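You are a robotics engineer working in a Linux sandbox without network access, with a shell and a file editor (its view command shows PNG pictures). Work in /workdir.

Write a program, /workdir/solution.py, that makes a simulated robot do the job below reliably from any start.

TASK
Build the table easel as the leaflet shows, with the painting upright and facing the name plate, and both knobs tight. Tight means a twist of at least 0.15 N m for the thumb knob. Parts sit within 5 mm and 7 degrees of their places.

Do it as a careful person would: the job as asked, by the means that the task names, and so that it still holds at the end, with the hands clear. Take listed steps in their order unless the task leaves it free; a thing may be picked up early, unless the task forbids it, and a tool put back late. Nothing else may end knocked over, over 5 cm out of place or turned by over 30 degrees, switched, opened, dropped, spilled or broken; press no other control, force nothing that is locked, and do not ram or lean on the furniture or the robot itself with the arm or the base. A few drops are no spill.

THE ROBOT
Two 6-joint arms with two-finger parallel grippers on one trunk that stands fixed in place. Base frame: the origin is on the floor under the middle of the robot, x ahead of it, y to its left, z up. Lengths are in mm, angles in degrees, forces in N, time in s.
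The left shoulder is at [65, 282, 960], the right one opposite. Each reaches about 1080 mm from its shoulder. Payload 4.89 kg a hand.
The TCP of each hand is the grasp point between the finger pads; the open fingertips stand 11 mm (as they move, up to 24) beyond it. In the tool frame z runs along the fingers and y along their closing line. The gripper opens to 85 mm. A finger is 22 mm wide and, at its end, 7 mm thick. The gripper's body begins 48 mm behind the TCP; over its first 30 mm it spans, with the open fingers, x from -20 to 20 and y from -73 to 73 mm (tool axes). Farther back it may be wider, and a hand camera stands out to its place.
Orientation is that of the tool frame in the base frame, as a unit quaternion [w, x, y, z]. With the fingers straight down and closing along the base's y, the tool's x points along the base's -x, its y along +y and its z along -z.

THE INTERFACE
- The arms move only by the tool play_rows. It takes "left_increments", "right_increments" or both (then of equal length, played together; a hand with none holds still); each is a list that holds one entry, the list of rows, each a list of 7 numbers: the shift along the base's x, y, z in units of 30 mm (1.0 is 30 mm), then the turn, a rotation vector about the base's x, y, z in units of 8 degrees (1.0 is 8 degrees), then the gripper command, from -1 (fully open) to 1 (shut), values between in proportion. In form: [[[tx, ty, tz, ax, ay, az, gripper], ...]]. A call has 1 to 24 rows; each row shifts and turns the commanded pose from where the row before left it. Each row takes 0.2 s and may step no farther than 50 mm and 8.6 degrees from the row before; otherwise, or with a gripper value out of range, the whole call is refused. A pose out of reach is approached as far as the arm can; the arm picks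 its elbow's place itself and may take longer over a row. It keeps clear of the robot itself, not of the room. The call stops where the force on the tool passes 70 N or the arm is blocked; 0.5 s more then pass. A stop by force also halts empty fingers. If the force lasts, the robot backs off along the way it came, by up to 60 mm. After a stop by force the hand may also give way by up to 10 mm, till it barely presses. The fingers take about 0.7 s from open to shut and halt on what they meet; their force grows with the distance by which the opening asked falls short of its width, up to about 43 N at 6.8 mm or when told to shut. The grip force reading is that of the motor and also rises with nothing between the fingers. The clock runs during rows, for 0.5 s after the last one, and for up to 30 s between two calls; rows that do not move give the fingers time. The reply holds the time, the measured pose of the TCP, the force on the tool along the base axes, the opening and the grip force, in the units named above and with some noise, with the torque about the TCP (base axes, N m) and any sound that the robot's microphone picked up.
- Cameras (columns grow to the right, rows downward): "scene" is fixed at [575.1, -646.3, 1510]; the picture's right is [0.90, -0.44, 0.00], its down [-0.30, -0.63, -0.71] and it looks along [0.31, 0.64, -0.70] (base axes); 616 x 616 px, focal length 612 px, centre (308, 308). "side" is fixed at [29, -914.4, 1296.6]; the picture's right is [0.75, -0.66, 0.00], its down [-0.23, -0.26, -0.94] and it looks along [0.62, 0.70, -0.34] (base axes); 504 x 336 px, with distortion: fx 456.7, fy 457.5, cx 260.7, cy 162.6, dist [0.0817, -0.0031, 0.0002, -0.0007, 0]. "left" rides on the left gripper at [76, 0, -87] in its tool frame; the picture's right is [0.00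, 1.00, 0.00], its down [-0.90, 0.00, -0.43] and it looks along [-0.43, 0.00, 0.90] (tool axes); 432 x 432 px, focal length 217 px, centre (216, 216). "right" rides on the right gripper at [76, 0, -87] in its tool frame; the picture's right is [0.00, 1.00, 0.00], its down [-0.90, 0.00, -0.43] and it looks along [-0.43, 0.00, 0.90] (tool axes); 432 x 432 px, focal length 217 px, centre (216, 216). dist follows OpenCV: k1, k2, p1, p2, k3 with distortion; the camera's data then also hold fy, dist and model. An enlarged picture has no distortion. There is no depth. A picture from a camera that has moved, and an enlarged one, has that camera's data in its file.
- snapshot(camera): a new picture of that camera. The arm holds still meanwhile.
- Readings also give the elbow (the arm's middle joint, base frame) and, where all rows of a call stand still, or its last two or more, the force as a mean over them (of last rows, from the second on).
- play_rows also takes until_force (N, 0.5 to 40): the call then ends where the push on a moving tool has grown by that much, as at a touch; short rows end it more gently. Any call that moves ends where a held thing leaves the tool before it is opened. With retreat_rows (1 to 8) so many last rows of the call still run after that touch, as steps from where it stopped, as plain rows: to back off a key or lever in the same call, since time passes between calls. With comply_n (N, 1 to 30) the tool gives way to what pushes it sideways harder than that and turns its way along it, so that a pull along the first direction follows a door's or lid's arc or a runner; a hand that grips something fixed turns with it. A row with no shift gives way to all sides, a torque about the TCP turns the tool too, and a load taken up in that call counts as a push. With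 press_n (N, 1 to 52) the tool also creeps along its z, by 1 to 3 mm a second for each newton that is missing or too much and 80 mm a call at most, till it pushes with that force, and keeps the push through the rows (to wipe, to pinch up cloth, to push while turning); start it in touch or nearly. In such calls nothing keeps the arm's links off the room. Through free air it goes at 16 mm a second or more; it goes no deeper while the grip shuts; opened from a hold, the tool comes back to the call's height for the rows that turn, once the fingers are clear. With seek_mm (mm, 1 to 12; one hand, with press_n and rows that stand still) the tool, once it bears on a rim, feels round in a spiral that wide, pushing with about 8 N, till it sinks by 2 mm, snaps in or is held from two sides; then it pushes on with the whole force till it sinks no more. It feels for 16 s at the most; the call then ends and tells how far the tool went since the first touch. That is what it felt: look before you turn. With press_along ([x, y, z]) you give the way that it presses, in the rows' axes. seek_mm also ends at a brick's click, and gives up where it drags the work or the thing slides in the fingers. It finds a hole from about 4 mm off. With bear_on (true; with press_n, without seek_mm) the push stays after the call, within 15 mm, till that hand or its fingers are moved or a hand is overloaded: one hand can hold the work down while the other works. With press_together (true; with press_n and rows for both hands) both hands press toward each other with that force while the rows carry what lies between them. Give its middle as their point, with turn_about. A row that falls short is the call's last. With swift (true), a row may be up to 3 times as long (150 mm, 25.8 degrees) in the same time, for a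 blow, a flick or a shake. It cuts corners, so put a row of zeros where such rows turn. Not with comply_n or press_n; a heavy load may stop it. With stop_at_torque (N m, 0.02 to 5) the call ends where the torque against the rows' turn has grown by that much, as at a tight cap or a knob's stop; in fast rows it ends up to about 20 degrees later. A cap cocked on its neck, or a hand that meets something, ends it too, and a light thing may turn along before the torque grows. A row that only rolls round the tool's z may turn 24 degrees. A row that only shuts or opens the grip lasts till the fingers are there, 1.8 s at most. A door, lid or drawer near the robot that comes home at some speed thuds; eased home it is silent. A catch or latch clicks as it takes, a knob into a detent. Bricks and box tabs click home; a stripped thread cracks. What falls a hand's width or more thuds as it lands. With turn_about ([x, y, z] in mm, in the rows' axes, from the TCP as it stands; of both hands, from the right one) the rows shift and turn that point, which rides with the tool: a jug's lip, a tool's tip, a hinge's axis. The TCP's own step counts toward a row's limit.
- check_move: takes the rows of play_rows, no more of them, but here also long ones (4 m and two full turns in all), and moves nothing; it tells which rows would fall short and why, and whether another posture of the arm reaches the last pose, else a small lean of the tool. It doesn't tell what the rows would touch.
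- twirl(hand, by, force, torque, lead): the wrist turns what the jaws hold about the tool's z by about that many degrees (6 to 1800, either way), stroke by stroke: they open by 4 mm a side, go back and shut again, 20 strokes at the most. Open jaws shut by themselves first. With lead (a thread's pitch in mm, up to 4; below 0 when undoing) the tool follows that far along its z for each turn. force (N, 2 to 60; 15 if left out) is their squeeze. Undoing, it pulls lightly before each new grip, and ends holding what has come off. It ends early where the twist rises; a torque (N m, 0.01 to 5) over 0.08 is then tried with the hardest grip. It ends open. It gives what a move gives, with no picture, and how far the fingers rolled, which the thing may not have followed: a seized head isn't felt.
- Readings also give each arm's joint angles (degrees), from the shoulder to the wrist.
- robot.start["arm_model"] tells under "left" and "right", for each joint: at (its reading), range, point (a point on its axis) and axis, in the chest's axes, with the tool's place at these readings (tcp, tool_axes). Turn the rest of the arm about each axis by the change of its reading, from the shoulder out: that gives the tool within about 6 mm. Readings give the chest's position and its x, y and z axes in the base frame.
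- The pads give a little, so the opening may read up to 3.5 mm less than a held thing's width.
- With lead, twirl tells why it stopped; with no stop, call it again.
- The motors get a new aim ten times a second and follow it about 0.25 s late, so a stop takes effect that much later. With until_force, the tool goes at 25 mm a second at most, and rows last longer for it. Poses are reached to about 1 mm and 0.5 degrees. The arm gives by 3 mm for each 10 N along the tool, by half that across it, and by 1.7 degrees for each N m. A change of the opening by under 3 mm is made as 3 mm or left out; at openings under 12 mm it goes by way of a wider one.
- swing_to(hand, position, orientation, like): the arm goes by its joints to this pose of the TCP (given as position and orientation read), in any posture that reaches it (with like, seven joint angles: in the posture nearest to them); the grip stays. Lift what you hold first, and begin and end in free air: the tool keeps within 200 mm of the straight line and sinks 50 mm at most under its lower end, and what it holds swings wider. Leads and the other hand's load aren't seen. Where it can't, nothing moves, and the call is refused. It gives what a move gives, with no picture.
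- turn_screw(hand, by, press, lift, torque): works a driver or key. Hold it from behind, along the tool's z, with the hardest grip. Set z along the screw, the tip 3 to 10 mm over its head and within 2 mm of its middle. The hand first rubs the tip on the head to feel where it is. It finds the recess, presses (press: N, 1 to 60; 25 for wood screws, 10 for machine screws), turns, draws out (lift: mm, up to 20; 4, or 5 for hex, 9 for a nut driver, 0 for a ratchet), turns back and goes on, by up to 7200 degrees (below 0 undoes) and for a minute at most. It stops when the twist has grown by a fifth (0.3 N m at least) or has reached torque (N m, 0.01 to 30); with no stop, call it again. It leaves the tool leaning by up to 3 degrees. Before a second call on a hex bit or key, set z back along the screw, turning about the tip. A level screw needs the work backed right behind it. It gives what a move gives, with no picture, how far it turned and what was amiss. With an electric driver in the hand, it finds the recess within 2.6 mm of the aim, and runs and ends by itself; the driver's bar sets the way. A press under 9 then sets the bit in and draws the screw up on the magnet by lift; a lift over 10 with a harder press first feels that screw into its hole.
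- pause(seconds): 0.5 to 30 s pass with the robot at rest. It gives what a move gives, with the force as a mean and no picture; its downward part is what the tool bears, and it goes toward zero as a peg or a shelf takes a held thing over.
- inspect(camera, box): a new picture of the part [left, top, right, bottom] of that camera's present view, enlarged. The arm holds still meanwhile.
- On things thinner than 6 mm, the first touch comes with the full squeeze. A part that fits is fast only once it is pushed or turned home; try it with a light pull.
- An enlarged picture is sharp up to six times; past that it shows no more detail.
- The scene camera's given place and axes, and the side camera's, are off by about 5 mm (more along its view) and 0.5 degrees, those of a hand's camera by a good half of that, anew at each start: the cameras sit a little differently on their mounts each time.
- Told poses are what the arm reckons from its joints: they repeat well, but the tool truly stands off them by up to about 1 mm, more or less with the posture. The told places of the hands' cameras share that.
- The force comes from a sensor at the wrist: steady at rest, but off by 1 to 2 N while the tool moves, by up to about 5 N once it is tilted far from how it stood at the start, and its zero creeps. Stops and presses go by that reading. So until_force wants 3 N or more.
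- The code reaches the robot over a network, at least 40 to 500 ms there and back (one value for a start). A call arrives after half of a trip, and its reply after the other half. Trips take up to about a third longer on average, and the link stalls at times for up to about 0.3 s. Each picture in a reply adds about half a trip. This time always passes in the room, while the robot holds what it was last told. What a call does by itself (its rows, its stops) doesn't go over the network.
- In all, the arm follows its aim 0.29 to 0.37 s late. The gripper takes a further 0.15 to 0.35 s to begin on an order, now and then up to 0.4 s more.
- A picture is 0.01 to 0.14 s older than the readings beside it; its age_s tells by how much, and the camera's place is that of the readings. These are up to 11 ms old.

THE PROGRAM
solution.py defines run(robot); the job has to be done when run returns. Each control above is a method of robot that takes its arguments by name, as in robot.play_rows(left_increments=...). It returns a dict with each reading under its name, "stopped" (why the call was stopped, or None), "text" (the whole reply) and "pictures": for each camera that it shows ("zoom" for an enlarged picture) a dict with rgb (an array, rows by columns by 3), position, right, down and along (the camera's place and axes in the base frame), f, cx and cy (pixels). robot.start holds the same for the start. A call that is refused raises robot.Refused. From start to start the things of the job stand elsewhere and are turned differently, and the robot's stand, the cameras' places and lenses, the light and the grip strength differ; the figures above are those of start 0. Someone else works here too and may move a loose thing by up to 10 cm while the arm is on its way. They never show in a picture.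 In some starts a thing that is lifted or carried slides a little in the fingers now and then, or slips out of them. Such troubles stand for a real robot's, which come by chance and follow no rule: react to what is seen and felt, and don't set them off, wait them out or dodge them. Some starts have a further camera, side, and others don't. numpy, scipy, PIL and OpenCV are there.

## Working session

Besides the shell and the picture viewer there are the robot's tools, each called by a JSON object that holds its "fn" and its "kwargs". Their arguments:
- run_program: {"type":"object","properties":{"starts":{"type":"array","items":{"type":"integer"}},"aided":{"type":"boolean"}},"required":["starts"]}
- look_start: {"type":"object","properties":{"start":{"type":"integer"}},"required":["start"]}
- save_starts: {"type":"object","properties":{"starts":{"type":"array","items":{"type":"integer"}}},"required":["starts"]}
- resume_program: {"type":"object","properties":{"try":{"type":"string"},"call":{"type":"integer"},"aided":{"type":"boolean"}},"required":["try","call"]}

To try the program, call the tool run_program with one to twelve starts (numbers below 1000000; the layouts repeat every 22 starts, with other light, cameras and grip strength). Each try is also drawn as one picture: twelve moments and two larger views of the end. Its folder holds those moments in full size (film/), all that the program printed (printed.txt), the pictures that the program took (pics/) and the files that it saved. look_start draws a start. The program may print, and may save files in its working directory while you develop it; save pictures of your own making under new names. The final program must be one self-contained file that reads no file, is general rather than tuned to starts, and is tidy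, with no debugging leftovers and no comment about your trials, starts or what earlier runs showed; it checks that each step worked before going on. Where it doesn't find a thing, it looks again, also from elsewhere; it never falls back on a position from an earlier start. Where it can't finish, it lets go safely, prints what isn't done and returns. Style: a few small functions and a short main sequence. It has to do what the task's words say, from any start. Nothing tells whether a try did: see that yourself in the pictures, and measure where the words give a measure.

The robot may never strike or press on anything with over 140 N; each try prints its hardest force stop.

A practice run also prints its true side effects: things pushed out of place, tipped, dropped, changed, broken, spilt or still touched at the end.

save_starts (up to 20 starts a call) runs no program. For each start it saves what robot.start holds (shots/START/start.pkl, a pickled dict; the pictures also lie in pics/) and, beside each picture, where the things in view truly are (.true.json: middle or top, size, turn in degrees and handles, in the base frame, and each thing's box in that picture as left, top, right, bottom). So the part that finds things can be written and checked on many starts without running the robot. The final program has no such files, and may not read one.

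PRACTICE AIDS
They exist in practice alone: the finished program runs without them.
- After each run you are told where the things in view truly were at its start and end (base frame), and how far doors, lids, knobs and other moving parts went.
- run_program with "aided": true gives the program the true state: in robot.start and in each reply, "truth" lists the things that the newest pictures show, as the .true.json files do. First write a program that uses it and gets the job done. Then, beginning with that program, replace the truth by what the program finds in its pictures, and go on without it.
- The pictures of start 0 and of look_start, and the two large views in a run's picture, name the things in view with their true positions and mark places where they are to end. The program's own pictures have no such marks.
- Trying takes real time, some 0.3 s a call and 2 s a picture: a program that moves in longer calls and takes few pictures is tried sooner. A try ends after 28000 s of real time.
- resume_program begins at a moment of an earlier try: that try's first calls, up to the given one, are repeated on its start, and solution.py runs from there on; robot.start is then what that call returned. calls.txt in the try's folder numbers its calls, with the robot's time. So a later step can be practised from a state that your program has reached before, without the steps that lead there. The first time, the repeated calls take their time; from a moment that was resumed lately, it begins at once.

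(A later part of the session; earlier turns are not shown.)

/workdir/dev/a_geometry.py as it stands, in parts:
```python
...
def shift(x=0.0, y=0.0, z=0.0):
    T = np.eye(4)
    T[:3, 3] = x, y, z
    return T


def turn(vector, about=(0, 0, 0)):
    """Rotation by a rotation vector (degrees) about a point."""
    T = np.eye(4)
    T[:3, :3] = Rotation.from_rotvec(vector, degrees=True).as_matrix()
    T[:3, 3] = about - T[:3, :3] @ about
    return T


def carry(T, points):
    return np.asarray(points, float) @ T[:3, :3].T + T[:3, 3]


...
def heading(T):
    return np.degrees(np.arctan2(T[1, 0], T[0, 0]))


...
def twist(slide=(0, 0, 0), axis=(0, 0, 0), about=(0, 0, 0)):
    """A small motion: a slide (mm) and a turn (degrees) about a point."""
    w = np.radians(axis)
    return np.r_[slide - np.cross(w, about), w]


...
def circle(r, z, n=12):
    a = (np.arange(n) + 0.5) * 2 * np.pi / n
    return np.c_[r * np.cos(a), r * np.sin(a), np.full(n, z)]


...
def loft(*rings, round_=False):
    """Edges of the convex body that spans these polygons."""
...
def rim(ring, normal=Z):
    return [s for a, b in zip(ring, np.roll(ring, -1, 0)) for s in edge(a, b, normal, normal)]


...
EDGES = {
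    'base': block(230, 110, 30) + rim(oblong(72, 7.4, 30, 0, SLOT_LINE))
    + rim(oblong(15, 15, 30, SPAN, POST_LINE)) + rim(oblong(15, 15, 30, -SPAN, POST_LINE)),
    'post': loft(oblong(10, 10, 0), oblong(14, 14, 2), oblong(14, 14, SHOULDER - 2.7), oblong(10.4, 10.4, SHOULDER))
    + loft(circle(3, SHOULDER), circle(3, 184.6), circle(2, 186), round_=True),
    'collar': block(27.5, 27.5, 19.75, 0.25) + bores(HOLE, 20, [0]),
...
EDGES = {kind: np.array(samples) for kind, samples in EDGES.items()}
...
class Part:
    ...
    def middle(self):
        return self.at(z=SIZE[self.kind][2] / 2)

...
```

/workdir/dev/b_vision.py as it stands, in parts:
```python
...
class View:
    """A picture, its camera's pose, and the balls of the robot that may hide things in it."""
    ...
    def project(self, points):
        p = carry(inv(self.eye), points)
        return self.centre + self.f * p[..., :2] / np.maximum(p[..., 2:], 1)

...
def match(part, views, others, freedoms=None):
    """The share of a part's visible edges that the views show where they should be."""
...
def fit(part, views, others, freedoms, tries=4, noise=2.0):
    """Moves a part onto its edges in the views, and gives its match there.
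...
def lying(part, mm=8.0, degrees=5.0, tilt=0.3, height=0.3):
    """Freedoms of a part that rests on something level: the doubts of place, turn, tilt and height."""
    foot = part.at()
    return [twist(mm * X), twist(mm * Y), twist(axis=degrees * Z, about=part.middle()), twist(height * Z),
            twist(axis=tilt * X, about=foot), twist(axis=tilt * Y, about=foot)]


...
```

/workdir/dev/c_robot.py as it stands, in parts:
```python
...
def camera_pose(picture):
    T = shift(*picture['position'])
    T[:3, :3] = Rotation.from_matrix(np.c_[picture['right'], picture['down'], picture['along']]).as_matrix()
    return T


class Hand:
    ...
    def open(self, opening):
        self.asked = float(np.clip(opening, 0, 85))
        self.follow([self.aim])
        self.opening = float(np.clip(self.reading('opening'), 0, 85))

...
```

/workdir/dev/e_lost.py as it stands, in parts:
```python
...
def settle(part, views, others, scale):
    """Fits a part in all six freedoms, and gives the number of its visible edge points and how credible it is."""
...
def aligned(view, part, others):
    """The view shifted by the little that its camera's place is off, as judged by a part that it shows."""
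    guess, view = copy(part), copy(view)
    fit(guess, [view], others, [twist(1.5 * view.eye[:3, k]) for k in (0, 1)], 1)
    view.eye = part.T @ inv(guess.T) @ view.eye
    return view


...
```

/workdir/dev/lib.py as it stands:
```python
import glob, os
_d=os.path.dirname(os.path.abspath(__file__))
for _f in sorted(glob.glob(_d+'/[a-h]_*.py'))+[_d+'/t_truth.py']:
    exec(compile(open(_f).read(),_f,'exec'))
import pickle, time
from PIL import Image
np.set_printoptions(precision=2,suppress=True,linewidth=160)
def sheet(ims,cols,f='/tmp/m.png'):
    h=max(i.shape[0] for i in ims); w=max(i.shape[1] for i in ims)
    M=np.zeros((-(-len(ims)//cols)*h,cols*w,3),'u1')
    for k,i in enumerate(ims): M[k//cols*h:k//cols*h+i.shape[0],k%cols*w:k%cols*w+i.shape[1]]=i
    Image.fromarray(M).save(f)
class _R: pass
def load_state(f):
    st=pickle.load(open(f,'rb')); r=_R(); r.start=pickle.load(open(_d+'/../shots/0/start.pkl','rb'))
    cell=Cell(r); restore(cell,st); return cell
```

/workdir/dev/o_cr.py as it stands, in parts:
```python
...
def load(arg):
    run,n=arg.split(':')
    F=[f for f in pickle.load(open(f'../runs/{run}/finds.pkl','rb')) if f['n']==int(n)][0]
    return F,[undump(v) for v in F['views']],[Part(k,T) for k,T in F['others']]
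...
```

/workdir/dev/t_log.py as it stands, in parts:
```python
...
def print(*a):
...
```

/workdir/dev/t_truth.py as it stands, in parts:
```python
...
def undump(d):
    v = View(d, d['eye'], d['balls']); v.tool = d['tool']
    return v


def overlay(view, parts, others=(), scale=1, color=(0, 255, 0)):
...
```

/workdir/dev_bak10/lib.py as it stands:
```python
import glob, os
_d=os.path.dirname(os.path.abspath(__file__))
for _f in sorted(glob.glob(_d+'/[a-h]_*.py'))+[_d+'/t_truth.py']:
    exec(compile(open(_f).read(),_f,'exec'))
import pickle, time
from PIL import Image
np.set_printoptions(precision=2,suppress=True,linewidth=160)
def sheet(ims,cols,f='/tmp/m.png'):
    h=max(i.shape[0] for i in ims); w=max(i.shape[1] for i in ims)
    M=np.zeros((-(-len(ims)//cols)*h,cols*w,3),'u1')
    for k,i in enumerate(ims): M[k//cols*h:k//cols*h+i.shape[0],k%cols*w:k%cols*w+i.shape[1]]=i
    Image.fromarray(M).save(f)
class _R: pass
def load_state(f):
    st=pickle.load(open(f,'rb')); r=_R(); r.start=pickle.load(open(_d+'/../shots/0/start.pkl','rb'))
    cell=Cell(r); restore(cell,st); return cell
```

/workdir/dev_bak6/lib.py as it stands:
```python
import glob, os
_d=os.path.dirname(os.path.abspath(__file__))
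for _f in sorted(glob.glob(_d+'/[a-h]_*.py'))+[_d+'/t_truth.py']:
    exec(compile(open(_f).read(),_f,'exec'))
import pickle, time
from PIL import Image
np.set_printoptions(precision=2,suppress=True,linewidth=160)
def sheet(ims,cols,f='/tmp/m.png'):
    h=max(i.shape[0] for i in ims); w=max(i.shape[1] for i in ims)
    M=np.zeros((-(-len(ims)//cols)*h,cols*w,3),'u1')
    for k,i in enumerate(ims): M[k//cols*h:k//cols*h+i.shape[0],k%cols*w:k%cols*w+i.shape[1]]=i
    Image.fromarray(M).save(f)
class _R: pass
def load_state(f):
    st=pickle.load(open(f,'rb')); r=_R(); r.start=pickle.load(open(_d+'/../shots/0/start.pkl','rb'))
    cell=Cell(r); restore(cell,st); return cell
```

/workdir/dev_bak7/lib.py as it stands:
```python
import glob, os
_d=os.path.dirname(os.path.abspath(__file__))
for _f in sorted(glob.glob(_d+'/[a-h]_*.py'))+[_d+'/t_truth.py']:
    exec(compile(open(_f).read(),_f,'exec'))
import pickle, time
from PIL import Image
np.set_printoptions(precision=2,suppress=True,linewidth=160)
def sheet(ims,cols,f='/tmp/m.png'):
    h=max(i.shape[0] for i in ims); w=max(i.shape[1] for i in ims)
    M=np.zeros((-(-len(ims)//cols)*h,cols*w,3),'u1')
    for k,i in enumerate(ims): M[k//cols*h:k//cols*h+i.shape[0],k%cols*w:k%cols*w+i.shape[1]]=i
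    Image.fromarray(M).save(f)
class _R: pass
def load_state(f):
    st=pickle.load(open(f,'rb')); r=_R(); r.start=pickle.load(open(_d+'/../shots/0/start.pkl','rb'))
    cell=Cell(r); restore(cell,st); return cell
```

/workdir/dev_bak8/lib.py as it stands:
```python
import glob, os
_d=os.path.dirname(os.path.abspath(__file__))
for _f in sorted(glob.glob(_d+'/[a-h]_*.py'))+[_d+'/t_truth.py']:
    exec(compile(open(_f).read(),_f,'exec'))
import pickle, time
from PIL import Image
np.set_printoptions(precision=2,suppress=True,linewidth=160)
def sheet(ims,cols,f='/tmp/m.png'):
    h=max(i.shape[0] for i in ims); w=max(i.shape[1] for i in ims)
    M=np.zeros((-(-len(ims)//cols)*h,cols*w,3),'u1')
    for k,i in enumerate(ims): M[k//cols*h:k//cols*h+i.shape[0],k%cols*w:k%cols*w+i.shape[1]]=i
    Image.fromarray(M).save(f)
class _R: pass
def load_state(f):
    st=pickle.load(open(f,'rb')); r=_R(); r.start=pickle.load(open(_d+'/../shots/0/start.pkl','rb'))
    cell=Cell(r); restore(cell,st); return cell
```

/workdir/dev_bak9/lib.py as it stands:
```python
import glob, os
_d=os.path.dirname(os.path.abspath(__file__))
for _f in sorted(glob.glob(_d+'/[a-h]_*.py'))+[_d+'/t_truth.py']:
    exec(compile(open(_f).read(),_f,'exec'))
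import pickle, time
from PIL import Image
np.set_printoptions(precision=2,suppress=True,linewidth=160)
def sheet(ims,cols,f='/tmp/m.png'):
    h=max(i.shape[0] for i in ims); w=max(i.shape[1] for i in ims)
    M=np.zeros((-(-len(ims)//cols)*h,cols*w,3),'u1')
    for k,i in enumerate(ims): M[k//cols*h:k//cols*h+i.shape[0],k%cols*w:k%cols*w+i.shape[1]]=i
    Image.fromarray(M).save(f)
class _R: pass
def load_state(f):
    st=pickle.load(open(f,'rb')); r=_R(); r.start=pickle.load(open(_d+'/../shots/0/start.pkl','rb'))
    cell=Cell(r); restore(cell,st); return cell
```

```bash
cd /workdir/dev && cat > o_k150.py <<'E'
from lib import *
import json
d='../runs/034_start150/pics/'
def pic(n):
    j=json.load(open(d+n+'.json')); j['rgb']=np.array(Image.open(d+n+'.png').convert('RGB')); return j
def view(n):
    p=pic('%d_zoom'%n); return View(p,camera_pose(p),np.zeros((0,4)))
vs=[view(n) for n in (864,867,869,871)]
# triangulate the knob
px={864:(222,200),867:(228,205),869:(205,222),871:(208,222)}
A=np.zeros((3,3));b=np.zeros(3)
for v,(n,p) in zip(vs,px.items()):
    s=v.rgb.shape[0]/400; r=v.eye[:3,:3]@np.r_[(np.array(p)*s-v.centre)/v.f,1]; r/=norm(r); M=np.eye(3)-np.outer(r,r); A+=M; b+=M@v.eye[:3,3]
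c=np.linalg.solve(A,b); print(c)
ims=[]
best=None
for yaw in (0,15):
    k=Part('knob',shift(*c[:2],790)@turn(yaw*Z)@turn(180*X))
    print(settle(k,vs,[],1.0),k.middle(),k.T[2,:3])
    tr=[aligned(v,k,[]) for v in vs]
    print(settle(k,tr,[],0.5),k.middle(),k.T[2,:3],[round(match(k,[v],[]),2) for v in tr])
    for n in (830,832):
        g=copy(k); v=view(n); q=fit(g,[v],[],lying(g,7,15)); print(n,q,g.middle()); ims.append(overlay(v,[g]))
    ims+=[overlay(v,[k]) for v in tr[:2]]
sheet(ims,4)
E
python o_k150.py
```

```text
[742.27  -0.75 791.41]Traceback (most recent call last):
  File "/workdir/dev/o_k150.py", line 19, in <module>
    print(settle(k,vs,[],1.0),k.middle(),k.T[2,:3])
          ~~~~~~^^^^^^^^^^^^^
  File "/workdir/dev/e_lost.py", line 107, in settle
    doubt = 0.08 * (not borne(part, others)) + 0.15 * (not stands_out(part, views))
                        ~~~~~^^^^^^^^^^^^^^
  File "/workdir/dev/e_lost.py", line 80, in borne
    own, theirs = (np.vstack([carry(p.T, EDGES[p.kind][::3, :3]) for p in group]) for group in ([part], others))
    ^^^^^^^^^^^
  File "/workdir/dev/e_lost.py", line 80, in <genexpr>
    own, theirs = (np.vstack([carry(p.T, EDGES[p.kind][::3, :3]) for p in group]) for group in ([part], others))
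                   ~~~~~~~~~^^^^^^^^^^^^^^^^^^^^^^^^^^^^^^^^^^^^^^^^^^^^^^^^^^^^^
    return _nx.concatenate(arrs, 0, dtype=dtype, casting=casting)
           ~~~~~~~~~~~~~~~^^^^^^^^^^^^^^^^^^^^^^^^^^^^^^^^^^^^^^^
ValueError: need at least one array to concatenate
```

View /tmp/m.png

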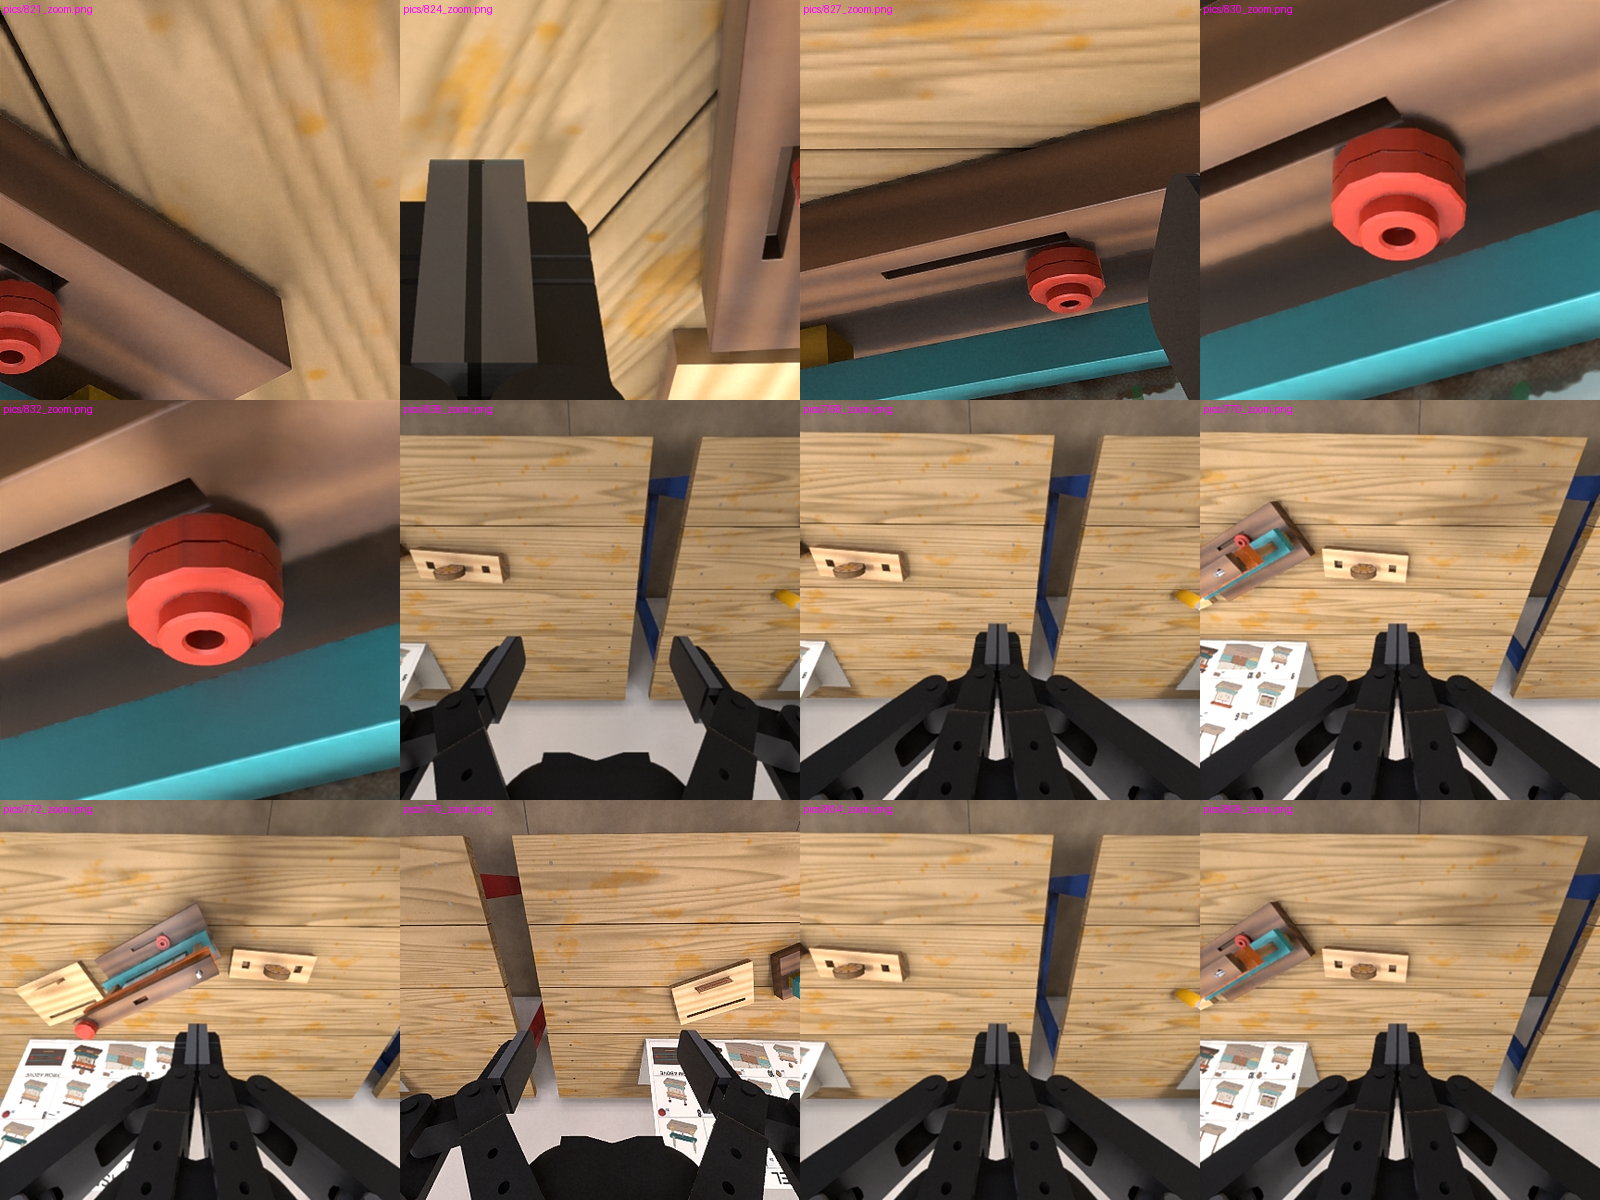

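```bash
cd /workdir/dev && sed -i 's/settle(k,vs,\[\],1.0)/settle(k,vs,O,1.0)/; s/settle(k,tr,\[\],0.5)/settle(k,tr,O,0.5)/; s/^ims=\[\]/ims=[]; O=[Part("base",shift(2000,0,740))]/' o_k150.py && python o_k150.py
```

```text
[742.27  -0.75 791.41]
(1235, np.float64(0.3831362485700715)) [740.77   0.57 780.83] [ 0.01 -0.02 -1.  ]
(1235, np.float64(0.42720968467567194)) [740.65   0.4  781.04] [ 0.02 -0.02 -1.  ] [np.float64(0.22), np.float64(0.77), np.float64(0.71), np.float64(0.32)]
830 0.514803973895298 [743.69  -7.44 781.29]
832 0.5104752306084978 [743.76  -7.13 781.25]
(1246, np.float64(0.3523124032156051)) [740.77   0.62 780.85] [ 0.02 -0.03 -1.  ]
(1237, np.float64(0.4461417842944048)) [740.83   0.59 780.83] [ 0.02 -0.01 -1.  ] [np.float64(0.25), np.float64(0.77), np.float64(0.72), np.float64(0.38)]
830 0.5164163505827833 [743.8   -7.51 781.12]
832 0.38730650350061985 [744.29  -7.18 781.08]
```

View /tmp/m.png

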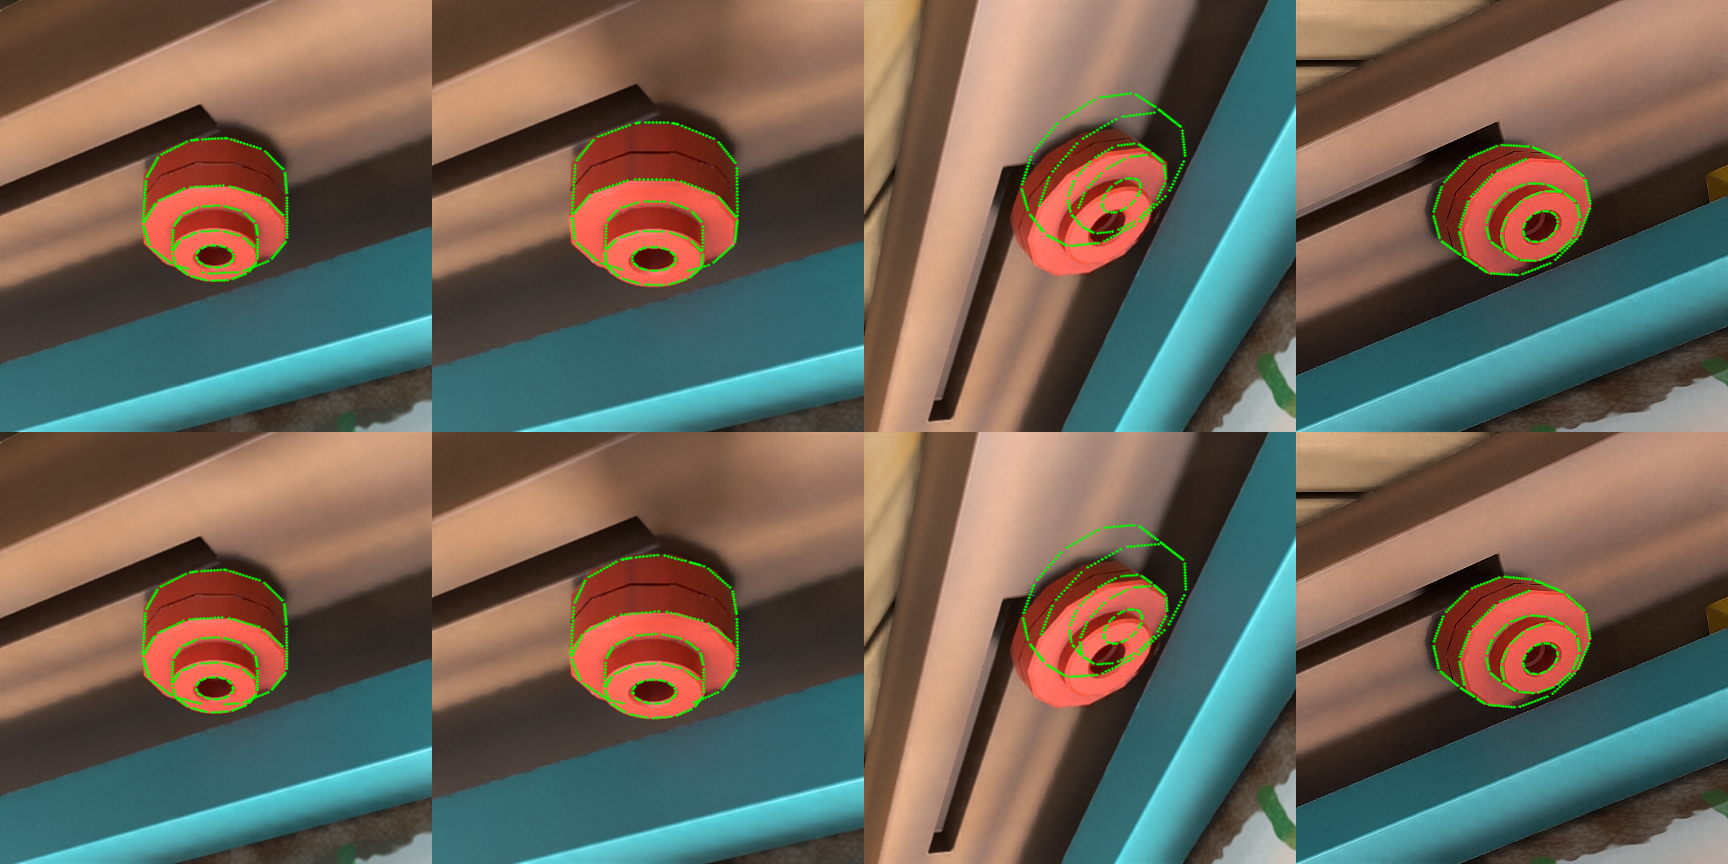

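```bash
cd /workdir/dev && cat > o_k151.py <<'E'
from lib import *
import json, lib
from scipy.optimize import minimize
d='../runs/034_start150/pics/'
def pic(n):
    j=json.load(open(d+n+'.json')); j['rgb']=np.array(Image.open(d+n+'.png').convert('RGB')); return j
def view(n):
    p=pic('%d_zoom'%n); return View(p,camera_pose(p),np.zeros((0,4)))
vs=[view(n) for n in (830,832,864,867,869,871)]
def model(R=13.5,h=5.5,H=16,r=7.9,hole=3.5,n=12,ph=0,top=9):
    rot=lambda c: carry(turn(ph*Z),c)
    EDGES['knob']=np.array(loft(circle(R,h),circle(R,H),circle(top,20),round_=True)+loft(rot(circle(r,0,n)),rot(circle(r,h,n)),round_=True)+rim(rot(circle(hole,0,n)),-Z))
def free(k,mm,deg,tl): return [twist(mm*e) for e in (X,Y)]+[twist(1.0*Z),twist(axis=deg*Z,about=k.middle())]+[twist(axis=tl*e,about=k.middle()) for e in (X,Y)]
ks=[]
for v in vs:
    k=Part('knob',shift(742,-2,790.5)@turn(180*X)); fit(k,[v],[],free(k,8,15,0.3)); q=fit(k,[v],[],free(k,1,15,0.5)); ks.append(k); print(q,k.middle(),heading(k.T))
def score(**kw):
    model(**kw); qs=[]
    for v,k in zip(vs,ks):
        g=copy(k); fit(g,[v],[],free(g,0.5,3,0.5),1); qs.append(match(g,[v],[]))
    return np.mean(qs),np.round(qs,2)
P=dict(R=13.5,h=5.5,H=16,r=7.9,hole=3.5,n=12,ph=0)
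print(score(**P))
for it in range(2):
  for key,vals in dict(r=(7.6,7.9,8.1,8.3,8.5),hole=(3.1,3.3,3.5,3.7),n=(12,16,24),ph=(0,15),h=(5,5.5,6,6.5),H=(15,15.5,16,16.5,17),R=(13.2,13.5,13.8)).items():
    s=[score(**(P|{key:v}))[0] for v in vals]; P[key]=vals[int(np.argmax(s))]; print(key,np.round(s,3),flush=True)
print(P,score(**P))
ims=[]
for v,k in zip(vs,ks):
    fit(k,[v],[],free(k,0.5,3,0.5),1); c=view and v.project(k.middle()[None])[0]; im=overlay(v,[k],scale=3); x,y=(c*3).astype(int); ims.append(np.pad(im,((300,300),(300,300),(0,0)))[y:y+600,x:x+600])
sheet(ims,3)
E
timeout 550 python o_k151.py
```

```text
0.7309212701238713 [741.26  -7.58 783.09] -3.7185907381394836
0.726888000525923 [741.14  -7.29 783.2 ] -3.5830068342271124
0.7187128743497748 [743.6   -4.99 783.06] -3.231343206505139
0.765631093466852 [740.49  -0.08 781.64] -3.137848139584846
0.7476627563056828 [741.18   0.79 780.71] -1.9250903269964168
0.6847943323933089 [746.97  -1.47 780.76] -4.106192588918155
(np.float64(0.6888380369751079), array([0.68, 0.67, 0.68, 0.73, 0.71, 0.66]))
r [0.74 0.69 0.7  0.69 0.66]
hole [0.76 0.75 0.74 0.76]
n [0.76 0.73 0.7 ]
ph [0.76 0.74]
h [0.67 0.76 0.76 0.53]
H [0.64 0.67 0.76 0.74 0.65]
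R [0.55 0.76 0.69]
r [0.76 0.69 0.7  0.7  0.67]
hole [0.76 0.75 0.74 0.76]
n [0.76 0.73 0.7 ]
ph [0.76 0.74]
h [0.67 0.76 0.76 0.53]
H [0.64 0.67 0.76 0.74 0.65]
R [0.55 0.76 0.69]
{'R': 13.5, 'h': 5.5, 'H': 16, 'r': 7.6, 'hole': 3.1, 'n': 12, 'ph': 0} (np.float64(0.7553609855236711), array([0.73, 0.74, 0.77, 0.85, 0.77, 0.67]))
```

View /tmp/m.png

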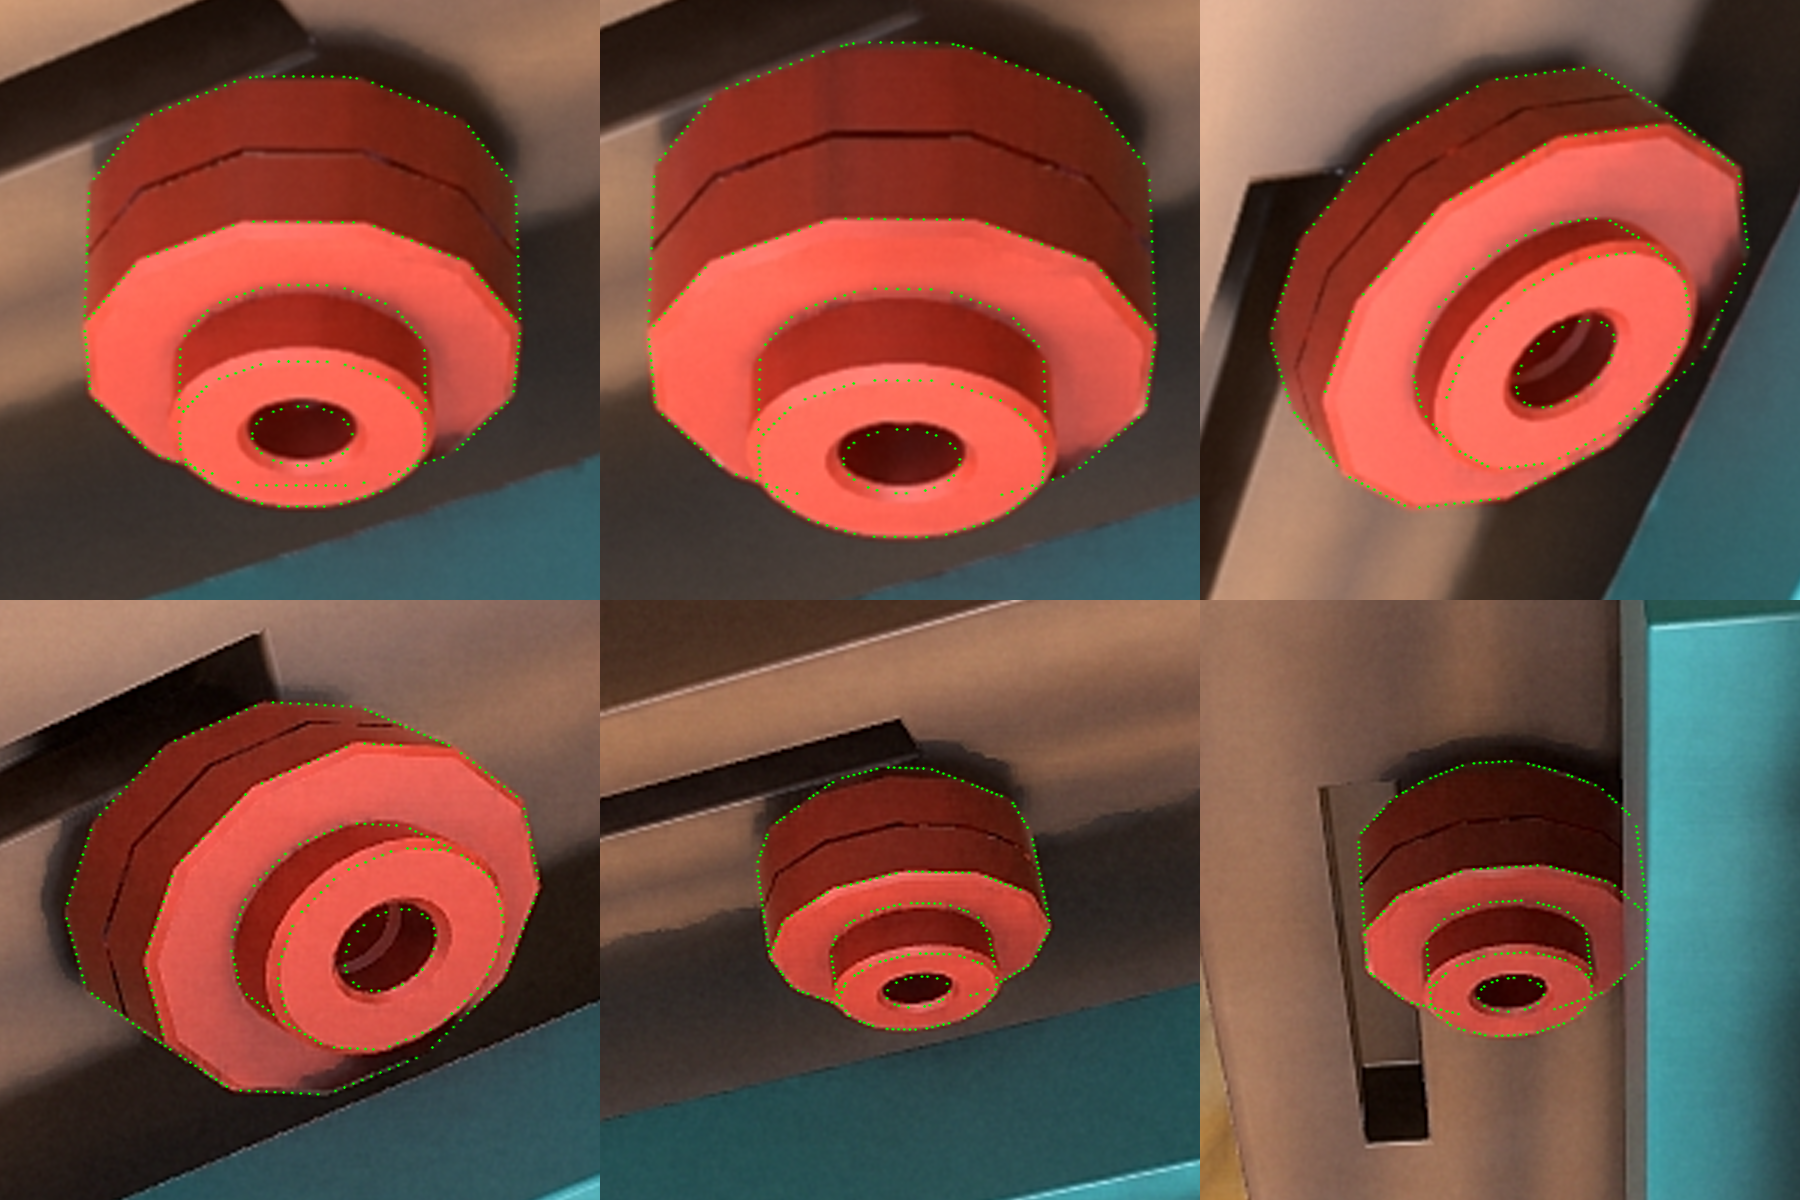

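```bash
cd /workdir/dev && python - <<'E'
s=open('o_k151.py').read()
s=s.replace("def model(R=13.5,h=5.5,H=16,r=7.9,hole=3.5,n=12,ph=0,top=9):","def model(R=13.5,h=5.5,H=16,r=7.9,hole=3.5,n=12,ph=0,top=9,z0=0,r0=7.9,zh=0):")
s=s.replace("loft(rot(circle(r,0,n)),","loft(rot(circle(r0,z0,n)),").replace("rot(circle(hole,0,n))","rot(circle(hole,zh,n))")
s=s.replace("P=dict(R=13.5,h=5.5,H=16,r=7.9,hole=3.5,n=12,ph=0)","P=dict(R=13.5,h=5.5,H=16,r=7.5,hole=3.2,n=24,ph=0,z0=0.5,r0=7.8)")
s=s.replace("dict(r=(7.6,7.9,8.1,8.3,8.5),hole=(3.1,3.3,3.5,3.7),n=(12,16,24),ph=(0,15),h=(5,5.5,6,6.5),H=(15,15.5,16,16.5,17),R=(13.2,13.5,13.8))","dict(r=(7.2,7.4,7.6,7.8),r0=(7.6,7.8,8,8.2),z0=(0,0.3,0.6,0.9),hole=(3.0,3.2,3.4),h=(5.4,5.6,5.8,6),H=(15.8,16,16.3))")
open('o_k152.py','w').write(s)
E
timeout 550 python o_k152.py
```

```text
0.7309212701238713 [741.26  -7.58 783.09] -3.7185907381394836
0.726888000525923 [741.14  -7.29 783.2 ] -3.5830068342271124
0.7187128743497748 [743.6   -4.99 783.06] -3.231343206505139
0.765631093466852 [740.49  -0.08 781.64] -3.137848139584846
0.7476627563056828 [741.18   0.79 780.71] -1.9250903269964168
0.6847943323933089 [746.97  -1.47 780.76] -4.106192588918155
(np.float64(0.7319460713983066), array([0.67, 0.62, 0.76, 0.82, 0.81, 0.71]))
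r [0.74 0.74 0.73 0.73]
r0 [0.68 0.74 0.8  0.81]
z0 [0.73 0.79 0.81 0.71]
hole [0.81 0.81 0.81]
h [0.79 0.8  0.81 0.75]
H [0.78 0.81 0.81]
r [0.81 0.82 0.84 0.84]
r0 [0.7  0.78 0.85 0.84]
z0 [0.71 0.79 0.85 0.83]
hole [0.85 0.83 0.85]
h [0.77 0.79 0.85 0.8 ]
H [0.82 0.84 0.85]
{'R': 13.5, 'h': 5.8, 'H': 16.3, 'r': 7.8, 'hole': 3.0, 'n': 24, 'ph': 0, 'z0': 0.6, 'r0': 8} (np.float64(0.8500247784024376), array([0.87, 0.81, 0.85, 0.91, 0.87, 0.79]))
```

View /tmp/m.png

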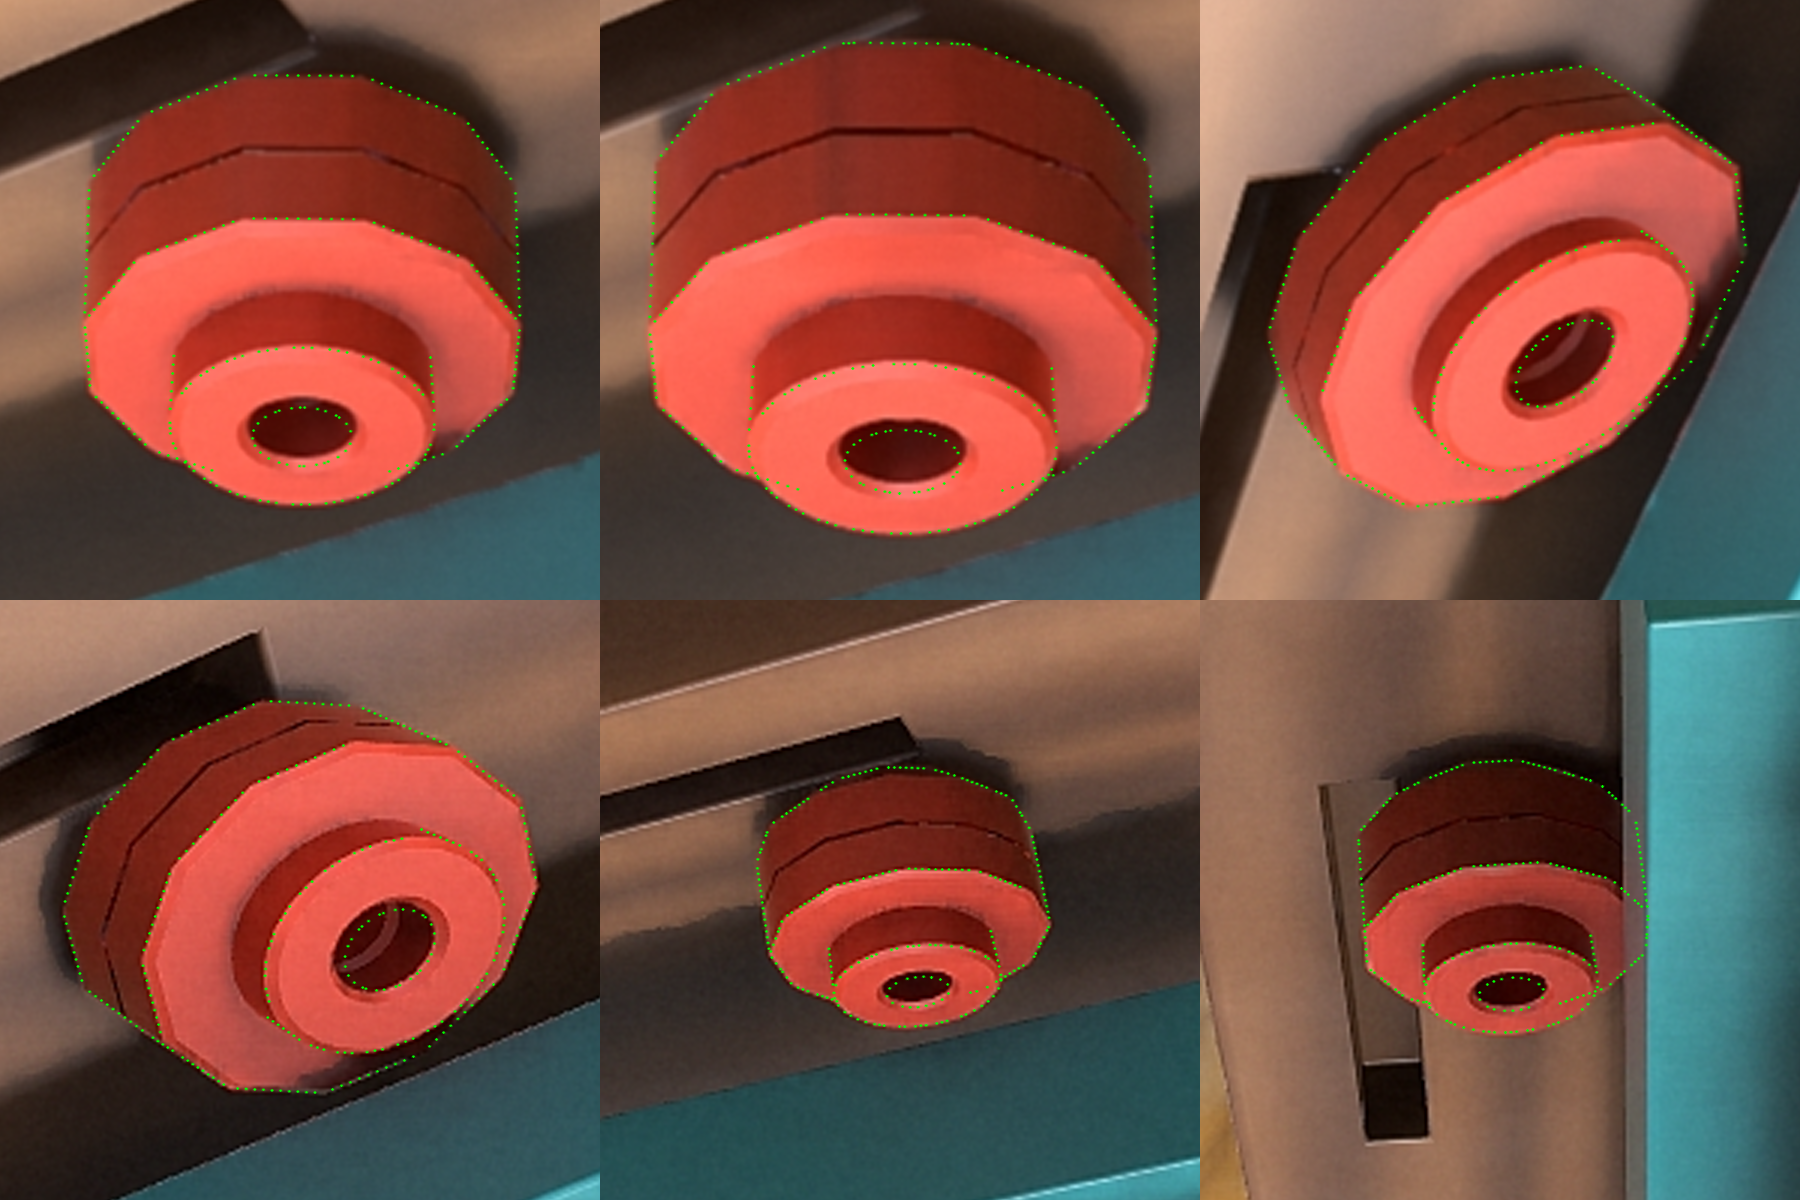

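```bash
cd /workdir/dev && cat > o_k153.py <<'E'
from lib import *
head=loft(circle(13.5, 5.5), circle(13.5, 16), circle(9, 20), round_=True)
M={'old':EDGES['knob'],
   'new':np.array(head+loft(circle(8,0.6,24),circle(7.8,5.9,24),round_=True)+rim(circle(3.2,0),-Z)),
   'new2':np.array(head+loft(circle(7.4,0,24),circle(8,0.6,24),circle(7.8,5.9,24),round_=True)+rim(circle(3.2,0),-Z))}
R={}
for d in sorted(glob.glob('../runs/02[068]_start*')):
    if not os.path.exists(d+'/fits.pkl'): continue
    try: F=pickle.load(open(d+'/fits.pkl','rb'))
    except Exception: continue
    for f in F:
        if f['kind']!='knob' or f['q']<0.3: continue
        vs=[undump(v) for v in f['views']]; O=[Part(k,T) for k,T in f['others']]; row=[]
        for m in M:
            EDGES['knob']=M[m]; g=Part('knob',f['before']); q=fit(g,vs,O,f['freedoms']); row.append((q,*(g.middle()-Part('knob',f['after']).middle())))
        R.setdefault((f['caller'],'up' if f['after'][2,2]>0.9 else 'fallen'),[]).append(row)
for k,r in R.items():
    r=np.array(r); print(k,len(r),'q mean',r[:,:,0].mean(0),'min',r[:,:,0].min(0),'moved rms',np.sqrt((r[:,:,1:]**2).sum(2).mean(0)))
E
timeout 570 python o_k153.py
```

```text
('locate', 'up') 102 q mean [0.96 0.96 0.96] min [0.86 0.86 0.87] moved rms [0.   0.01 0.01]
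('take', 'up') 63 q mean [0.92 0.92 0.92] min [0.82 0.83 0.83] moved rms [0.   0.03 0.02]
('check_hold', 'up') 64 q mean [0.91 0.92 0.92] min [0.78 0.78 0.78] moved rms [0.06 0.21 0.15]
('locate', 'fallen') 6 q mean [0.88 0.89 0.9 ] min [0.76 0.79 0.8 ] moved rms [0.   0.07 0.14]
('take', 'fallen') 6 q mean [0.84 0.85 0.86] min [0.71 0.69 0.73] moved rms [0.   0.37 0.32]
('check_hold', 'fallen') 2 q mean [0.7  0.72 0.64] min [0.6  0.58 0.54] moved rms [0.   2.57 0.28]
```

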